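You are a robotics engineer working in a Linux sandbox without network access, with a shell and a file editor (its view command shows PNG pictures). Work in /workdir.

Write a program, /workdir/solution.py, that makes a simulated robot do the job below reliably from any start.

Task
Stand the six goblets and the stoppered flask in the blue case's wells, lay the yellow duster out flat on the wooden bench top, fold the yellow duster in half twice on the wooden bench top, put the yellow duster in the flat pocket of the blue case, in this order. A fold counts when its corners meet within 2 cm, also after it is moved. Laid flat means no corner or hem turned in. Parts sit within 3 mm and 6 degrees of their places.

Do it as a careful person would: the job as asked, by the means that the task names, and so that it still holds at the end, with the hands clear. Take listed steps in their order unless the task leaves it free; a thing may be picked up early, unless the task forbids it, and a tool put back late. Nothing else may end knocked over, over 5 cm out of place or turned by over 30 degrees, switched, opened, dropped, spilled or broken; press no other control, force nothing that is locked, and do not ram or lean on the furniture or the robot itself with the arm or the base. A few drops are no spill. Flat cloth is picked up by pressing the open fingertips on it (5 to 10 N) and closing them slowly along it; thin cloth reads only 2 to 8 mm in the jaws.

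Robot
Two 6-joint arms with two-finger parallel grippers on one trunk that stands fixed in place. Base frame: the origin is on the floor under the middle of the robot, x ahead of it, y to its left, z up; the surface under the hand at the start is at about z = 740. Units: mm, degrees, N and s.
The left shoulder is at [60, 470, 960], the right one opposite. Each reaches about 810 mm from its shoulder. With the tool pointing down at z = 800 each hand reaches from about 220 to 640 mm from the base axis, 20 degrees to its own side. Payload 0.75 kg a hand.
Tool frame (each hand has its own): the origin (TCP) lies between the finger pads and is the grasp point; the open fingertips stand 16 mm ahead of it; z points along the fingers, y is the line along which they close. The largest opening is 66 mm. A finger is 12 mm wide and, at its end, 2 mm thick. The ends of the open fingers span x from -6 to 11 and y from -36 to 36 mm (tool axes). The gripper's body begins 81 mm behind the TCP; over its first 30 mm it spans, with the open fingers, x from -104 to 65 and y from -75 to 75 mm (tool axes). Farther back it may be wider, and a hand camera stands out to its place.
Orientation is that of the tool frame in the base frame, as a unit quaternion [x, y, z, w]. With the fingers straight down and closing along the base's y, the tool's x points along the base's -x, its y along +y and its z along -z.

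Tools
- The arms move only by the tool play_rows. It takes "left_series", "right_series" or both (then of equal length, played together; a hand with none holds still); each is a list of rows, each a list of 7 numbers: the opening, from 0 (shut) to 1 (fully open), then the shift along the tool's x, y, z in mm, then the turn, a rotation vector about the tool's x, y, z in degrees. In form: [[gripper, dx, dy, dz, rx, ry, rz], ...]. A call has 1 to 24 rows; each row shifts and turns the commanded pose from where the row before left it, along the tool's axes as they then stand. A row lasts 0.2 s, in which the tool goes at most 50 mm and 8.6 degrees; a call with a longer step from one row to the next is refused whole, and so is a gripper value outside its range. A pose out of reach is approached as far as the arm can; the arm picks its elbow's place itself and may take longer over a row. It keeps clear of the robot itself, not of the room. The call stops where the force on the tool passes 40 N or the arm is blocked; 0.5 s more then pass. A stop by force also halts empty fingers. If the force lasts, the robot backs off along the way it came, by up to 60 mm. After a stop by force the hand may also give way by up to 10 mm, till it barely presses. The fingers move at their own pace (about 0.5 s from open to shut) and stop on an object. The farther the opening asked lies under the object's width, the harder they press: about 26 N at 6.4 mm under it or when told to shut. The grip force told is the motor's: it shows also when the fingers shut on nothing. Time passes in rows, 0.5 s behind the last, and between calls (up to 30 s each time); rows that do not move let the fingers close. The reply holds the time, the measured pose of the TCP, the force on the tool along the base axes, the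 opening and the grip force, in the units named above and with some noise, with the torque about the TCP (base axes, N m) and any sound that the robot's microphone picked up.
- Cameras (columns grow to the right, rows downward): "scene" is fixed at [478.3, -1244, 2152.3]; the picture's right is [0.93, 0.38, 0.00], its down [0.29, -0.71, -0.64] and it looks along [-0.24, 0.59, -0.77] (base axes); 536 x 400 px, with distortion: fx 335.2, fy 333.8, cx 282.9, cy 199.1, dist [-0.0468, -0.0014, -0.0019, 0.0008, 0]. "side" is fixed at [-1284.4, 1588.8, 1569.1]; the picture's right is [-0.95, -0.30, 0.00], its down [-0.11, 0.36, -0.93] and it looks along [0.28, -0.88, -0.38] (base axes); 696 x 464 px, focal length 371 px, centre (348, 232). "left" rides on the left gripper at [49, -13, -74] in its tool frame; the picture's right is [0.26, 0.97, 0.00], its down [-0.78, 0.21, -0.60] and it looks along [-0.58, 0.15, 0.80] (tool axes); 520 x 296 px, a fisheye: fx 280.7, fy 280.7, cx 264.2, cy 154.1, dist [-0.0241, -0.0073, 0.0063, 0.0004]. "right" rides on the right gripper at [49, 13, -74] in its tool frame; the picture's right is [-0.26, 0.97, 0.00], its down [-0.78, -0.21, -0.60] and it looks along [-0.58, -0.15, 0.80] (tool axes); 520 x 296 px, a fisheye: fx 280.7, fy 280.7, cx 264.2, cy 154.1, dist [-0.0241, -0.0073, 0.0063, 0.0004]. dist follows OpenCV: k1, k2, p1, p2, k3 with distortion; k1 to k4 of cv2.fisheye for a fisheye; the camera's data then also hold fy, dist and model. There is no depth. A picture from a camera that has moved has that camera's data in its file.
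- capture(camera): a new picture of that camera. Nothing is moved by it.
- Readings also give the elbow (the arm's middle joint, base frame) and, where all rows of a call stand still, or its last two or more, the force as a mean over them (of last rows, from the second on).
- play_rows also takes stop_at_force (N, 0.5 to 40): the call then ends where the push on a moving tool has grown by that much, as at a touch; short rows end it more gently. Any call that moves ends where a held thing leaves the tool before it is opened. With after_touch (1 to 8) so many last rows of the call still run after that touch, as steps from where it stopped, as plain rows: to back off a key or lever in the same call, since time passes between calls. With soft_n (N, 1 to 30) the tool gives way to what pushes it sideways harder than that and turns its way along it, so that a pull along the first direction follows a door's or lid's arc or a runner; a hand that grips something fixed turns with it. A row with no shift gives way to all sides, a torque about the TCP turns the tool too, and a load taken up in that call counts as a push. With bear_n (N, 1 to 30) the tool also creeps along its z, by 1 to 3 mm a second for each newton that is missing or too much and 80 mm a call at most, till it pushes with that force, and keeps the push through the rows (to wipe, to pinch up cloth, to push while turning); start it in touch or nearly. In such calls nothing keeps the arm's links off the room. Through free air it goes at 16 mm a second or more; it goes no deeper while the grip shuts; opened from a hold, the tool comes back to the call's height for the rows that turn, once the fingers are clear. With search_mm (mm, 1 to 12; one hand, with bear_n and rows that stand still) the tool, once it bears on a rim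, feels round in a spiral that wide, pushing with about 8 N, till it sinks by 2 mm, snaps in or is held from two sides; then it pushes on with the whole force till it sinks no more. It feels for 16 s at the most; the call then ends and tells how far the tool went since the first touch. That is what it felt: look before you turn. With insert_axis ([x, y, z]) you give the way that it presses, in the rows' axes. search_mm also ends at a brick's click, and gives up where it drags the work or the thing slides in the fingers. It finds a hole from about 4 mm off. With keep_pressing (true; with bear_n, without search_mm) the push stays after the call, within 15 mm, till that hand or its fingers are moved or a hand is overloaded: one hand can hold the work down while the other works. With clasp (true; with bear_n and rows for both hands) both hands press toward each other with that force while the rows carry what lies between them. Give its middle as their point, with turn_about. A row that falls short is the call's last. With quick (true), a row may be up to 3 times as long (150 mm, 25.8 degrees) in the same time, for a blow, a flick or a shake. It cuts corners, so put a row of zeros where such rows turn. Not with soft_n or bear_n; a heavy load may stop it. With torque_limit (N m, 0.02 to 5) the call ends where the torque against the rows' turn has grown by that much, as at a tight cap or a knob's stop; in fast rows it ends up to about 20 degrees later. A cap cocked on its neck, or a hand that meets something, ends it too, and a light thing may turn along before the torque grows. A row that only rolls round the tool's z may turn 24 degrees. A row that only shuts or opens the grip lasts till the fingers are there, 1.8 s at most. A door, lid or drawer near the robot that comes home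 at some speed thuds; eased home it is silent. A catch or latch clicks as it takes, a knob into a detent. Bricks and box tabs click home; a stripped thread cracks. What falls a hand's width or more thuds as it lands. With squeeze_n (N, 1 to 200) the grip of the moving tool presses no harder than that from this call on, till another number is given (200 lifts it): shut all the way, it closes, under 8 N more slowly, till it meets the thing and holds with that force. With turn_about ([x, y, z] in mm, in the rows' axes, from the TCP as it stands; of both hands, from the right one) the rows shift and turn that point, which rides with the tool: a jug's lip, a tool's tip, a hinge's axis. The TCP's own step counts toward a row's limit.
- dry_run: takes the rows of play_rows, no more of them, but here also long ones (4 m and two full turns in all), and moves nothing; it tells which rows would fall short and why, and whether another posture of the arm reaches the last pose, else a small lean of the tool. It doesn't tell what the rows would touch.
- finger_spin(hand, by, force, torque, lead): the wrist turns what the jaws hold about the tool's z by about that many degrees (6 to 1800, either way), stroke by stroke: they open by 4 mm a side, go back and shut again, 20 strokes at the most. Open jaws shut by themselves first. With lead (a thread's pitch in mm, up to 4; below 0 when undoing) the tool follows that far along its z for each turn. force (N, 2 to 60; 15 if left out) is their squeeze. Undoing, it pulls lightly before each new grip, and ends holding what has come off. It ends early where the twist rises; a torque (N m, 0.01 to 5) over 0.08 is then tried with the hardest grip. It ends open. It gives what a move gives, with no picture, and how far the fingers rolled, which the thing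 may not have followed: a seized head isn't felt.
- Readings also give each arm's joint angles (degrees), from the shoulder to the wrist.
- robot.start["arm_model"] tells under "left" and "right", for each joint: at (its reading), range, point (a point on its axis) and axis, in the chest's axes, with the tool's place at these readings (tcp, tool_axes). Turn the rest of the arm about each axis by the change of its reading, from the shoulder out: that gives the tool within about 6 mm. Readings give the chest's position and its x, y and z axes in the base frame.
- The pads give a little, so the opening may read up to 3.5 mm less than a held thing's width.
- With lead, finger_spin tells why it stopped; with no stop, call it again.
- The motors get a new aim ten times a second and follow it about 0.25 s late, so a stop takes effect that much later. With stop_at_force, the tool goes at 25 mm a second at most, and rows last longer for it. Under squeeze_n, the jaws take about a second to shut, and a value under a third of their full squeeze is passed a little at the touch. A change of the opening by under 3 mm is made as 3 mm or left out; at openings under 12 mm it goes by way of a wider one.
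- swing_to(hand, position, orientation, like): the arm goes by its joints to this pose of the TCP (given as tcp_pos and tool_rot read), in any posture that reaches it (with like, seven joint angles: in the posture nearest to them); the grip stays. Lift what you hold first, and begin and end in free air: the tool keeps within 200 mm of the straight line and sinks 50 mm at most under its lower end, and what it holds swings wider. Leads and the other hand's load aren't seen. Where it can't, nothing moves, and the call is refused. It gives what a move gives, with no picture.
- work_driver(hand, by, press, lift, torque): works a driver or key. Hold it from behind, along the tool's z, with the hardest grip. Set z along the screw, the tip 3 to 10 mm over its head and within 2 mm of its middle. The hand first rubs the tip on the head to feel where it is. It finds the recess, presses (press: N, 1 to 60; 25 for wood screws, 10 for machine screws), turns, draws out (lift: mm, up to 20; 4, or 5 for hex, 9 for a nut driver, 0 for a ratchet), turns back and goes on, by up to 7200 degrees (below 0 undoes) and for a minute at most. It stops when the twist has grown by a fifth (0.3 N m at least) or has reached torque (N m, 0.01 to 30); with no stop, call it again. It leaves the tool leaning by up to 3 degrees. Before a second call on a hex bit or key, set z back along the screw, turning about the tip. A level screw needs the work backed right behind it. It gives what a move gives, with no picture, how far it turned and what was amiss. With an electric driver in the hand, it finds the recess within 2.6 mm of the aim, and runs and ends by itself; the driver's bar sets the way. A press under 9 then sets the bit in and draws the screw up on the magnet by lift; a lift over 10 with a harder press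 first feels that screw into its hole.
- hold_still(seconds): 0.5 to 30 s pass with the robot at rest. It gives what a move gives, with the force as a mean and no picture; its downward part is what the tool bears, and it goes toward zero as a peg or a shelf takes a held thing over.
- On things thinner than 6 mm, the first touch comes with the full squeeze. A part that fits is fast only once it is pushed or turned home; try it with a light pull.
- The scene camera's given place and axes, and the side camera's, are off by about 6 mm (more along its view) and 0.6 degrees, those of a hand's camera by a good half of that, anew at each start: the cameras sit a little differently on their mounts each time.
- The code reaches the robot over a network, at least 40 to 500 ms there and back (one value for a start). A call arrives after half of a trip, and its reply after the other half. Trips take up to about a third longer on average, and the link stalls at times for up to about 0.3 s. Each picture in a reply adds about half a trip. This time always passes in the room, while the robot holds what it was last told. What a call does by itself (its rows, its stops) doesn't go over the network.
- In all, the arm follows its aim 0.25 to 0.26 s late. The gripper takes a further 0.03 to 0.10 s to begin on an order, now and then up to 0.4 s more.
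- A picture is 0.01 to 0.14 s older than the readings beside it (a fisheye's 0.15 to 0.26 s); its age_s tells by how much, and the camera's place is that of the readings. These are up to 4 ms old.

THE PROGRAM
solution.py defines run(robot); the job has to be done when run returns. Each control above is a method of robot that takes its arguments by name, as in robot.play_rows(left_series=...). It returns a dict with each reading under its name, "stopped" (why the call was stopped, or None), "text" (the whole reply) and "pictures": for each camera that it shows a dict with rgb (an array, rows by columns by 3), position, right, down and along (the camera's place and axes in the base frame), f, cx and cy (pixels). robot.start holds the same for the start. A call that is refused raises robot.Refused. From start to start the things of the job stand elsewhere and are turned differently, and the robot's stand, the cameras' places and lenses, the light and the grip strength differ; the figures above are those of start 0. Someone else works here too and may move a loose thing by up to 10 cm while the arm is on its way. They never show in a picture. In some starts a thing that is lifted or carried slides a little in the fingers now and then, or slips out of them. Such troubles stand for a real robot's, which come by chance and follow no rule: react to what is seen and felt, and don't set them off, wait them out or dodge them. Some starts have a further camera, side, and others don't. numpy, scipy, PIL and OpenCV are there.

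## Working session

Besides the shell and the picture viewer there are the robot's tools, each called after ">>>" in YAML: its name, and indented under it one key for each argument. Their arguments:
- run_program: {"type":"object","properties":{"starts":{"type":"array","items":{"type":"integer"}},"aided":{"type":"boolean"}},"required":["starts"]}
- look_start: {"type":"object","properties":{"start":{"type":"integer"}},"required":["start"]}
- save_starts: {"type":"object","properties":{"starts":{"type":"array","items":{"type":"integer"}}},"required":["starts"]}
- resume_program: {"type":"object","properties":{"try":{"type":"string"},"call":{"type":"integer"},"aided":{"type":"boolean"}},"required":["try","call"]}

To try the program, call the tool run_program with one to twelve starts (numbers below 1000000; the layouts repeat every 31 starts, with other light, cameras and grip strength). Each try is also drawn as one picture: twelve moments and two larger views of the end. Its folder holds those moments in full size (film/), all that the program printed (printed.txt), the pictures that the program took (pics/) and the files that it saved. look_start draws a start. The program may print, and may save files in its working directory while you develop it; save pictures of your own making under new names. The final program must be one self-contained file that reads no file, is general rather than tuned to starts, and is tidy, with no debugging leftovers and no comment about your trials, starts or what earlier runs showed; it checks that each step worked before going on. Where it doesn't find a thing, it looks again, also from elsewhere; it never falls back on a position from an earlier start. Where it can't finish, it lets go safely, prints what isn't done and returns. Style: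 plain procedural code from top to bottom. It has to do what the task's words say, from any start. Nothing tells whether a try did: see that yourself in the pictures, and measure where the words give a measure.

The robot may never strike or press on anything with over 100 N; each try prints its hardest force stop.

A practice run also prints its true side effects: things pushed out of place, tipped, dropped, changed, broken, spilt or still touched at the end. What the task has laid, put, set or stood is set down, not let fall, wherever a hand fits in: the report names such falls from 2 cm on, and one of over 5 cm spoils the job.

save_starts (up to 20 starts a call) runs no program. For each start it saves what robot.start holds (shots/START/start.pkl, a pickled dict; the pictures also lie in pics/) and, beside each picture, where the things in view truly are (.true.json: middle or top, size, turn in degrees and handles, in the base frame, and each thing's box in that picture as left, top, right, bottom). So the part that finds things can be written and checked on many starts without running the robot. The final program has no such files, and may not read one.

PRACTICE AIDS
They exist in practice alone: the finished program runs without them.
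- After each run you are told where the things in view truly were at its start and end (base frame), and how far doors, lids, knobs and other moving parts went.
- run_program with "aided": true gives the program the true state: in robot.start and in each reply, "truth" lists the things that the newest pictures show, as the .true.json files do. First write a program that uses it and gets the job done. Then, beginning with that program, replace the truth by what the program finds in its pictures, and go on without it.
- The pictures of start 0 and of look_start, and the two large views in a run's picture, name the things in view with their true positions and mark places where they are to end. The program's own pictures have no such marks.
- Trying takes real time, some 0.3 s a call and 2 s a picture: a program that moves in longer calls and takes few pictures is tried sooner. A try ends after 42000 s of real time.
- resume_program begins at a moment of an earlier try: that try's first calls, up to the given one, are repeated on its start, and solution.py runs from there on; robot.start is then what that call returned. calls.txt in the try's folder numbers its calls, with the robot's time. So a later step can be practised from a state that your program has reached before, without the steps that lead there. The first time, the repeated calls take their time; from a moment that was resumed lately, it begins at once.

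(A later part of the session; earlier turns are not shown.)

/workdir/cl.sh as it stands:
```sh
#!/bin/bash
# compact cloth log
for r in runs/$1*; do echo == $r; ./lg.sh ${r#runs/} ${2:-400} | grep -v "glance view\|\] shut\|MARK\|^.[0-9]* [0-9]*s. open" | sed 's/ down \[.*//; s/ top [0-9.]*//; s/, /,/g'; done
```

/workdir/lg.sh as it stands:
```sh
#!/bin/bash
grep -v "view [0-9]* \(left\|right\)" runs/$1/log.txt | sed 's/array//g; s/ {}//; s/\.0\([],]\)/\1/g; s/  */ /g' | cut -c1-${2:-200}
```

```bash
cd /workdir && ls && wc -l src/*.py && cat src/t_x.py
```

```text
ba.py
build.sh
cal.pkl
cl.sh
crop.py
fit1.py
fit2.py
fit3.py
fric.py
fric2.py
geo.py
kin.py
lg.sh
ls.sh
maps.py
mont.py
ortho.py
pics
prep.py
runs
shots
show.py
solution.py
src
start0
trk.py
up.py
v
   423 src/a_core.py
   340 src/b_see.py
    71 src/c_room.py
   189 src/d_cloth_see.py
   147 src/e_cloth.py
   227 src/f_flat.py
   128 src/f_fold.py
   300 src/g_set_see.py
   421 src/h_set.py
    25 src/t_dry.py
    34 src/t_edge1.py
    10 src/t_f1.py
    14 src/t_f2.py
    19 src/t_iron.py
    26 src/t_lib.py
    22 src/t_s1.py
     5 src/t_set.py
    18 src/t_x.py
   140 src/z_dev.py
  2559 total

def lay_half(x0, way, y0, dy, span):
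    yaws = {"right": 90, "left": -90}
    st = [(0, 170)] + list(HALF_LAYING)
    lead({hand: [held_at(hand, (x0 + way * a, y0 + dy * a / 144 + span * (hand == "left")), h, yaws[hand]) for a, h in st[:1]] for hand in ARM}, 20, rest=5)
    c = truth_now("hang"); dev_print("   d", (c[3] - c[0]).round(), (c[2] - c[1]).round())
    lead({hand: [held_at(hand, (x0 + way * a, y0 + dy * a / 144 + span * (hand == "left")), h, yaws[hand]) for a, h in st] for hand in ARM}, 14)
    c = truth_now("laid"); dev_print("   D", way, dy, (c[3] - c[0]).round(), (c[2] - c[1]).round())
    together({hand: raised(hand, tool(hand), 165) for hand in ARM}, speed=16)

def main(robot):
    dev_begin(robot)
    span = length(tip_of("left") - tip_of("right")); bs = board_side()
    lay_half(440, -1, bs + 80, -30, span)
    lay_half(440, -1, bs + 50, 30, span)
    lay_half(440, -1, bs + 55, 0, span)
    lay_half(290, 1, bs + 55, 0, span)
    lay_half(290, 1, bs + 80, -30, span)
```

>>> resume_program:
  try: "054_start0"
  call: 161
  aided: true

```text
start 0: the program ran to its end; ended at 377 s after 25 calls; force stops 0; side effects: duster is still touched; picture: runs/056_start0/film.png
truly, at the start (base frame, mm): small goblet middle [298.0, -294.0, 782.0], turned -166.0 degrees; small goblet middle [320.0, -360.0, 782.0], turned -90.0 degrees; small goblet middle [403.0, -401.0, 782.0], turned -44.0 degrees; small goblet middle [371.0, -333.0, 782.0], turned 104.0 degrees; small goblet middle [476.0, -309.0, 782.0], turned 21.0 degrees; small goblet middle [460.0, -360.0, 782.0], turned -90.0 degrees; engraved flask middle [555.0, -275.0, 805.0], turned -90.0 degrees; flask stopper middle [586.0, -402.0, 771.0], turned -147.0 degrees; yellow duster middle [487.0, 283.0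, 756.0], its own corners [[417.0, 275.0, 741.0], [419.0, 335.0, 764.0], [610.0, 336.0, 741.0], [460.0, 209.0, 745.0]], 25% lying open; wooden bench top top [630.0, 10.0, 740.0], turned 90.0 degrees; flat pocket of the blue case top [384.0, -117.0, 756.0], turned 90.0 degrees; goblet set board middle [445.0, -210.0, 753.0], turned -90.0 degrees; blue presentation case middle [445.0, -117.0, 767.0], turned -90.0 degrees; goblet set leaflet middle [797.0, -202.0, 873.0], turned -97.0 degrees
truly, at the end (base frame, mm): small goblet middle [298.0, -294.0, 782.0], turned -166.0 degrees; small goblet middle [320.0, -360.0, 782.0], turned -90.0 degrees; small goblet middle [403.0, -401.0, 782.0], turned -44.0 degrees; small goblet middle [371.0, -333.0, 782.0], turned 104.0 degrees; small goblet middle [476.0, -309.0, 782.0], turned 21.0 degrees; small goblet middle [460.0, -360.0, 782.0], turned -90.0 degrees; engraved flask middle [555.0, -275.0, 805.0], turned -90.0 degrees; flask stopper middle [586.0, -402.0, 771.0], turned -147.0 degrees; yellow duster middle [445.0, 176.0, 855.0], its own corners [[452.0, 38.0, 789.0], [433.0, 309.0, 795.0], [425.0, 320.0, 805.0], [459.0, 47.0, 796.0]], 10% lying open; wooden bench top top [630.0, 10.0, 740.0], turned 90.0 degrees; flat pocket of the blue case top [384.0, -117.0, 756.0], turned 90.0 degrees; blue presentation case middle [445.0, -117.0, 767.0], turned -90.0 degrees; goblet set board middle [445.0, -210.0, 753.0], turned -90.0 degrees; goblet set leaflet middle [797.0, -202.0, 873.0], turned -97.0 degrees
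```

```bash
cd /workdir && ./cl.sh 056 | cut -c1-220; cat src/a_core.py
```

```text
== runs/056_start0
[163 322s] hang open 0.1 corners [[444,82,782],[434,346,790],[429,358,805],[447,87,786]] sides [264,20,272,7]
[163 322s] d [3. 5. 4.] [-4. 12. 15.]
[165 328s] laid open 0.49 corners [[418,49,743],[406,320,741],[404,329,741],[419,54,743]] sides [271,9,275,5]
[165 328s] D -1 -30 [2. 5. 0.] [-2. 9. 0.]
[168 334s] hang open 0.1 corners [[453,49,785],[439,315,788],[435,328,803],[452,55,788]] sides [266,20,274,7]
[168 334s] d [-0. 6. 3.] [-4. 13. 15.]
[170 340s] laid open 0.49 corners [[417,75,743],[407,346,741],[400,361,741],[421,87,745]] sides [271,17,275,13]
[170 340s] D -1 30 [ 4. 12. 2.] [-6. 16. 0.]
[173 346s] hang open 0.11 corners [[456,51,787],[438,317,788],[433,332,804],[453,59,789]] sides [266,22,274,8]
[173 346s] d [-2. 8. 2.] [-5. 15. 16.]
[175 351s] laid open 0.49 corners [[416,51,743],[407,322,741],[402,337,741],[417,61,744]] sides [271,16,276,10]
[175 351s] D -1 0 [ 2. 10. 1.] [-5. 15. 0.]
[178 357s] hang open 0.13 corners [[298,48,787],[286,316,787],[281,332,804],[294,60,787]] sides [268,25,274,12]
[178 357s] d [-3. 12. 0.] [-5. 17. 17.]
[180 362s] laid open 0.51 corners [[316,46,741],[329,305,741],[333,338,744],[328,62,741]] sides [260,33,276,21]
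[180 362s] D 1 0 [13. 16. 0.] [ 3. 33. 3.]
[183 368s] hang open 0.11 corners [[289,74,789],[273,343,789],[263,355,800],[289,84,789]] sides [270,19,273,10]
[183 368s] d [-0. 10. 0.] [-9. 12. 11.]
[185 374s] laid open 0.5 corners [[315,41,741],[300,308,741],[321,325,744],[353,55,741]] sides [267,27,272,41]
[185 374s] D 1 -30 [39. 14. 0.] [21. 17. 3.]
[186 377s] real time 319
from itertools import product

import cv2
import numpy as np
from scipy.ndimage import gaussian_filter1d, maximum_filter1d
from scipy.optimize import least_squares
from scipy.spatial.transform import Rotation

# Lengths are in mm and angles in degrees. Heights count from the bench top = BENCH.
BENCH, BOARD, POCKET, INSERT, RIM = 740.0, 752.0, 756.0, 778.5, 782.0
BENCH_EDGE = 240.0               # x of the bench's near edge
SIDE = {"left": 1, "right": -1}
OTHER = {"left": "right", "right": "left"}
FULL = 66.0                      # largest opening
TIP = 16.0                       # fingertips ahead of the TCP
UP = np.array([0.0, 0.0, 1.0])

ARM = {"left": {}, "right": {}}  # what is known of each arm
WORLD = {}                       # the robot, the case's pose, the things found


class GiveUp(Exception):
    """The job cannot go on."""


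# ---------------------------------------------------------------- poses

def turn(axis, angle):
    """Rotation about the x (0), y (1) or z (2) axis."""
    c, s = np.cos(np.radians(angle)), np.sin(np.radians(angle))
    i, j = (axis + 1) % 3, (axis + 2) % 3
    R = np.eye(3)
    R[i, i], R[j, j], R[i, j], R[j, i] = c, c, -s, s
    return R


def spin(vector):
    return cv2.Rodrigues(np.radians(np.asarray(vector, float)))[0]


def spin_of(R):
    return Rotation.from_matrix(R).as_rotvec(degrees=True)


def pose(position, R=None):
    T = np.eye(4)
    T[:3, 3] = position
    if R is not None:
        T[:3, :3] = R
    return T


def inverse(T):
    return pose(-T[:3, :3].T @ T[:3, 3], T[:3, :3].T)


def carry(T, points):
    return np.asarray(points, float) @ T[:3, :3].T + T[:3, 3]


def shifted(T, shift):
    return pose(T[:3, 3] + shift, T[:3, :3])


def nudged(T, x):
    """T shifted by x[:3] and turned about its own origin by x[3:], in world axes."""
    return pose(T[:3, 3] + x[:3], spin(x[3:6]) @ T[:3, :3])


def gap(A, B):
    """The nudge that takes B to A."""
    return np.r_[A[:3, 3] - B[:3, 3], spin_of(A[:3, :3] @ B[:3, :3].T)]


def unit(v):
    v = np.asarray(v, float)
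    return v / (np.linalg.norm(v, axis=-1, keepdims=True) + 1e-12)


def length(v):
    return float(np.linalg.norm(v))


def heading(v):
    return float(np.degrees(np.arctan2(v[1], v[0])))


def toward(angle):
    return turn(2, angle)[:, 0]


def wrapped(angle):
    return (angle + 180.0) % 360.0 - 180.0


def aimed(yaw, tilt=0.0):
    """Fingers down, tilted forward by tilt; the camera looks toward yaw."""
    return turn(2, yaw) @ turn(1, 180.0 - tilt)


# ---------------------------------------------------------------- arm model

LINKS = np.array([[0, 0, 0], [60, 0, 299.85], [0, 0, 300], [0, 0, 0], [0, 0, 0], [0, 0, 199.8]])
JOINT_AXES = (2, 1, 1, 2, 1, 2)
JOINT_LOW = np.array([-170, -95, 32, -165, -98, -168])
JOINT_HIGH = np.array([170, 68, 172, 165, 121, 168])
STIFFNESS = np.array([50, 270, 250, 80, 45, 12])     # of the joints, N m per radian
# Unknown errors of an arm: base (6), joint zeros (6), sag (4), camera mount (6), and their spread.
ERROR_SPREAD = np.array([7, 7, 4, .5, .5, .5, 1.2, 1, 1, 2.5, 2.5, 2.5, .06, .15, .5, .5,
                         2, 2, 2, .35, .35, .35])


def shoulder(hand):
    return np.array([60.0, 470.0 * SIDE[hand], 960.0])


def bearing(hand, point):
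    return heading(np.asarray(point)[:2] - shoulder(hand)[:2])


def chain(hand, q):
    """Tool pose, joint places and joint axes at joint angles q."""
    p, R, places, axes = shoulder(hand), np.eye(3), [], []
    for k, link, angle in zip(JOINT_AXES, LINKS, q):
        sign = -SIDE[hand] if k == 2 else 1
        places.append(p)
        axes.append(sign * R[:, k])
        R = R @ turn(k, sign * angle)
        p = p + R @ link
    return pose(p, R), np.array(places), np.array(axes)


def joints_for(hand, T, near):
    """Joint angles for pose T, elbow up and nearest to `near`; None beyond the arm's length."""
    s = -SIDE[hand]
    w = T[:3, 3] - LINKS[5, 2] * T[:3, 2] - shoulder(hand)
    upper, fore, d = length(LINKS[1]), LINKS[2, 2], length(w)
    if not 60 < d < upper + fore:
        return None
    crank = np.degrees(np.arctan2(LINKS[1, 0], LINKS[1, 2]))
    bend = np.degrees(np.arccos((d * d - upper ** 2 - fore ** 2) / (2 * upper * fore)))
    rise = np.degrees(np.arccos((d * d + upper ** 2 - fore ** 2) / (2 * upper * d)))
    q1 = np.degrees(np.arctan2(np.hypot(w[0], w[1]), w[2])) - rise - crank
    q2 = bend + crank
    M = (turn(2, heading(w)) @ turn(1, q1 + q2)).T @ T[:3, :3]
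    pitch = np.degrees(np.arccos(np.clip(M[2, 2], -1, 1)))
    a, c = heading(M[:2, 2]), heading([-M[2, 0], M[2, 1]])
    both = [np.array([s * heading(w), q1, q2, s * wrapped(a + f), p, s * wrapped(c + f)])
            for f, p in ((0, pitch), (180, -pitch))]
    return min(both, key=lambda q: abs(q[3] - near[3]) + abs(q[4] - near[4]))


def gravity_load(hand, q):
    """Rough torque of the arm's own weight on each joint, N m."""
    T, places, axes = chain(hand, q)
    masses = (((places[1] + places[2]) / 2, 0.8, 2), ((places[2] + places[4]) / 2, 0.9, 4),
              (places[4] + 70 * T[:3, 2], 0.9, 6))
    load = np.zeros(6)
    for centre, kg, n in masses:
        arm = centre - places[:n]
        load[:n] += 0.00981 * kg * (axes[:n, 1] * arm[:, 0] - axes[:n, 0] * arm[:, 1])
    return load


def joint_errors(hand, q, errors):
    return errors[6:12] + np.r_[0, errors[12:16], 0] * gravity_load(hand, q)


def base_error(hand, errors):
    R = spin(errors[3:6])
    return pose(shoulder(hand) + errors[:3] - R @ shoulder(hand), R)


def true_tool(hand, q):
    errors = ARM[hand]["errors"]
    return base_error(hand, errors) @ chain(hand, q + joint_errors(hand, q, errors))[0]


def true_joints(hand, T, near):
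    """Motor angles that truly bring the tool to T; None if it is out of the arm's range."""
    errors = ARM[hand]["errors"]
    real = joints_for(hand, inverse(base_error(hand, errors)) @ T, near)
    if real is None:
        return None
    q = real - joint_errors(hand, real - errors[6:12], errors)
    return q if np.all((q > JOINT_LOW) & (q < JOINT_HIGH)) else None


def reachable(hand, T):
    """Whether the arm reaches T with its wrist bent the usual way."""
    q = true_joints(hand, T, np.array([0, 0, 0, 0, 90, 0]))
    return q is not None and q[4] > 12 and abs(q[3]) < 125


def raised(hand, T, height):
    """T lifted by `height`, and leaning away from the shoulder as far as the reach needs."""
    axis = toward(bearing(hand, T[:3, 3]) - 90)
    for lean in range(0, 90, 2):
        higher = nudged(T, np.r_[0, 0, height, lean * axis])
        if reachable(hand, higher):
            return higher
    return T


def mount(hand):
    """The camera's pose in the tool frame."""
    return nudged(ARM[hand]["mount"], ARM[hand]["errors"][16:])


def tool(hand):
    return true_tool(hand, ARM[hand]["q"])


def camera_model(hand, q):
    """The camera's pose at q, and how it changes with each of the arm's errors."""
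    errors = ARM[hand]["errors"]
    B = base_error(hand, errors)
    T, places, axes = chain(hand, q + joint_errors(hand, q, errors))
    T, places, axes = B @ T, carry(B, places), axes @ B[:3, :3].T
    C = T @ mount(hand)
    J = np.zeros((6, 22))
    J[:3, :3] = np.eye(3)
    J[:, 3:6] = np.vstack([np.radians(np.cross(np.eye(3), C[:3, 3] - shoulder(hand))).T, np.eye(3)])
    J[:, 6:12] = np.vstack([np.radians(np.cross(axes, C[:3, 3] - places)).T, axes.T])
    J[:, 12:16] = J[:, 7:11] * gravity_load(hand, q)[1:5]
    J[:3, 16:19] = J[3:, 19:] = T[:3, :3]
    return C, J


def fit_errors(hand):
    """Fit the arm's errors to all camera poses measured so far."""
    arm = ARM[hand]
    for _ in range(3 if len(arm["sightings"]) < 8 else 1):
        H, b = arm["prior"].copy(), arm["prior"] @ (arm["prior_mean"] - arm["errors"])
        for q, seen, weight in arm["sightings"]:
            C, J = camera_model(hand, q)
            miss = gap(seen, C)
            trust = 1.0 if len(arm["sightings"]) < 6 else 1 / (1 + miss @ weight @ miss / 30)
            H += trust * J.T @ weight @ J
            b += trust * J.T @ weight @ miss
        arm["doubt"] = np.linalg.inv(H)
        arm["errors"] = arm["errors"] + arm["doubt"] @ b


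# ---------------------------------------------------------------- moving

def read_pose(reply, hand):
    return pose(reply[hand + "_tcp_pos"], Rotation.from_quat(reply[hand + "_tool_rot"]).as_matrix())


def take_readings(reply):
    for hand, arm in ARM.items():
        told = np.array(reply[hand + "_joint angles"])[[0, 1, 3, 4, 5, 6]]
        q = joints_for(hand, read_pose(reply, hand), told)
        arm["q"] = q if q is not None and np.abs(q - told).max() < 1.0 else told
        arm["width"] = reply[hand + "_grip_width"]
        arm["torque"] = np.array(reply[hand + "_torque"])  #DEV
        arm["force"] = np.array(reply.get(hand + "_mean force", reply[hand + "_contact_force"]))
    return reply


def wake_up(robot):
    WORLD.clear()
    WORLD.update({"robot": robot, "misses": [], "seated": [], "in vain": []})
    take_readings(robot.start)
    for hand, arm in ARM.items():
        s = SIDE[hand]
        arm.update(errors=np.zeros(22), prior_mean=np.zeros(22), prior=np.diag(ERROR_SPREAD ** -2.0),
                   doubt=np.diag(ERROR_SPREAD ** 2), sightings=[], grip=FULL, anchored=False,
                   command=read_pose(robot.start, hand),
                   lag=np.array([[0.15, -0.02, -0.15, 0.15, 0.15, 0.15],
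                                 [-0.15, -0.22, -1.0, -0.15, -0.15, -0.15]]))
        arm["mount"] = inverse(arm["command"]) @ told_camera(robot.start["pictures"][hand])


def lag_scale(hand, q):
    """The shoulder's friction grows with its load."""
    return np.array([1, max(gravity_load(hand, q)[1], 2.0), 1, 1, 1, 1])


def rows_between(A, B, grip):
    step = inverse(A) @ B
    rotation = spin_of(step[:3, :3])
    n = int(max(1, np.ceil(length(step[:3, 3]) / 49), np.ceil(length(rotation) / 8.5)))
    part = spin(rotation / n)
    shifts = [np.linalg.matrix_power(part.T, k) @ step[:3, 3] / n for k in range(n)]
    return [[grip / FULL, *map(float, s), *map(float, rotation / n)] for s in shifts]


def still_rows(hand, n):
    return [[ARM[hand]["grip"] / FULL, 0, 0, 0, 0, 0, 0] for _ in range(n)]


def line(A, B, speed=30.0, n=None):
    """Poses from A (left out) to B, at most `speed` mm apart."""
    d = gap(B, A)
    n = n or int(max(1, np.ceil(length(d[:3]) / speed), np.ceil(length(d[3:]) / min(7.0, speed / 3))))
    return [nudged(A, d * k / n) for k in range(1, n + 1)]


def joint_path(hand, poses, q=None):
    """Motor angles along a path of true poses; None if the arm cannot follow it."""
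    q, path = ARM[hand]["q"] if q is None else q, []
    for T in poses:
        new = true_joints(hand, T, q)
        if new is None or np.abs(new - q).max() > 60:
            return None
        q = new
        path.append(q)
    return path


def commands_for(hand, path):
    """Commanded poses that lead the joints along a path, each ahead by its friction."""
    arm = ARM[hand]
    at = arm["q"].copy()
    aim = joints_for(hand, arm["command"], at)
    aim = at.copy() if aim is None else aim
    commands, travel = [], np.zeros(6)
    for q in path:
        step = q - at
        moves = np.abs(step) > 0.06
        lag = np.where(step > 0, arm["lag"][0], arm["lag"][1]) * lag_scale(hand, q)
        aim = np.where(moves, q + lag, aim)
        travel = np.where(moves, np.where(step * travel > 0, travel, 0) + step, travel)
        at = np.where(moves, q, at)
        commands.append(chain(hand, aim)[0])
    return commands, aim, travel


def play(series, **options):
    """Play rows for one or both hands. Returns the reason if they were cut short."""
    count = len(next(iter(series.values())))
    for first in range(0, count, 24):
        parts = {hand + "_series": rows[first:first + 24] for hand, rows in series.items()}
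        reply = take_readings(WORLD["robot"].play_rows(**parts, **options))
        why = reply["stopped"] or ("out of reach" if "out of reach" in reply["text"] else None)
        if why or "bear_n" in options:
            for hand in series:
                ARM[hand].update(command=chain(hand, ARM[hand]["q"])[0], anchored=False)
        if why:
            dev_print("stopped:", why)  #DEV
            return why
    return None


def follow(paths, rest=0, grips=None, **options):
    """Lead one or both hands along paths of motor angles of equal length."""
    plans = {hand: commands_for(hand, path) for hand, path in paths.items()}
    series = {hand: [] for hand in paths}
    for k in range(len(next(iter(paths.values())))):
        for hand in paths if grips is not None else ():
            ARM[hand]["grip"] = float(grips[k])
        steps = {hand: rows_between(ARM[hand]["command"], plans[hand][0][k], ARM[hand]["grip"])
                 for hand in paths}
        most = max(len(rows) for rows in steps.values())
        for hand, rows in steps.items():
            series[hand] += rows + still_rows(hand, most - len(rows))
            ARM[hand]["command"] = plans[hand][0][k]
    why = play({hand: rows + still_rows(hand, rest) for hand, rows in series.items()}, **options)
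    for hand, (_, aim, travel) in plans.items():
        arm = ARM[hand]
        if arm["anchored"] and not options:
            seen = (aim - arm["q"]) / lag_scale(hand, arm["q"])
            for k, moved in enumerate((travel > 1.5, travel < -1.5)):
                arm["lag"][k] += 0.2 * moved * np.clip(seen - arm["lag"][k], -0.3, 0.3)
    return why


def trace(hand, poses, **options):
    path = joint_path(hand, poses)
    if path is None:
        raise GiveUp("a move of the %s hand is out of its reach" % hand)
    return follow({hand: path}, **options)


def move(hand, T, speed=30.0, grip=None, **options):
    """Move the tool in a straight line to the true pose T."""
    if grip is not None:
        ARM[hand]["grip"] = float(grip)
    return trace(hand, line(tool(hand), T, speed), **options)


def anchor(hand):
    """In free air: make the commanded pose known again after a call that changed it."""
    arm = ARM[hand]
    if arm["anchored"]:
        return
    T = chain(hand, arm["q"] + arm["lag"].mean(0) * lag_scale(hand, arm["q"]))[0]
    q = arm["q"]
    try:
        take_readings(WORLD["robot"].swing_to(
            hand=hand, position=T[:3, 3].tolist(), orientation=Rotation.from_matrix(T[:3, :3]).as_quat().tolist(),
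            like=[float(a) for a in (q[0], q[1], 0, q[2], q[3], q[4], q[5])]))
    except WORLD["robot"].Refused as refusal:
        dev_print("anchor refused", refusal)  #DEV
        return
    arm.update(command=T, anchored=True)


def joint_line(hand, goal, q=None):
    q = ARM[hand]["q"] if q is None else q
    n = int(max(1, np.ceil(np.max(np.abs(goal - q) / [4, 4, 5, 7, 7, 7]))))
    return [q + (goal - q) * k / n for k in range(1, n + 1)]


def go(hand, T, grip=None, **options):
    """Move through free air to T: straight if the arm can, else by its joints."""
    anchor(hand)
    if grip is not None:
        ARM[hand]["grip"] = float(grip)
    goal = true_joints(hand, T, np.array([0, 0, 0, 0, 90, 0]))
    if goal is None:
        raise GiveUp("a pose of the %s hand is out of its reach" % hand)
    path = joint_path(hand, line(tool(hand), T, 38.0))
    if path is None or np.abs(path[-1] - goal).max() > 1:
        path = joint_line(hand, goal)
    return follow({hand: path}, **options)


def set_grip(hand, width, **options):
    ARM[hand]["grip"] = float(width)
    return play({hand: still_rows(hand, 2)}, **options)
```

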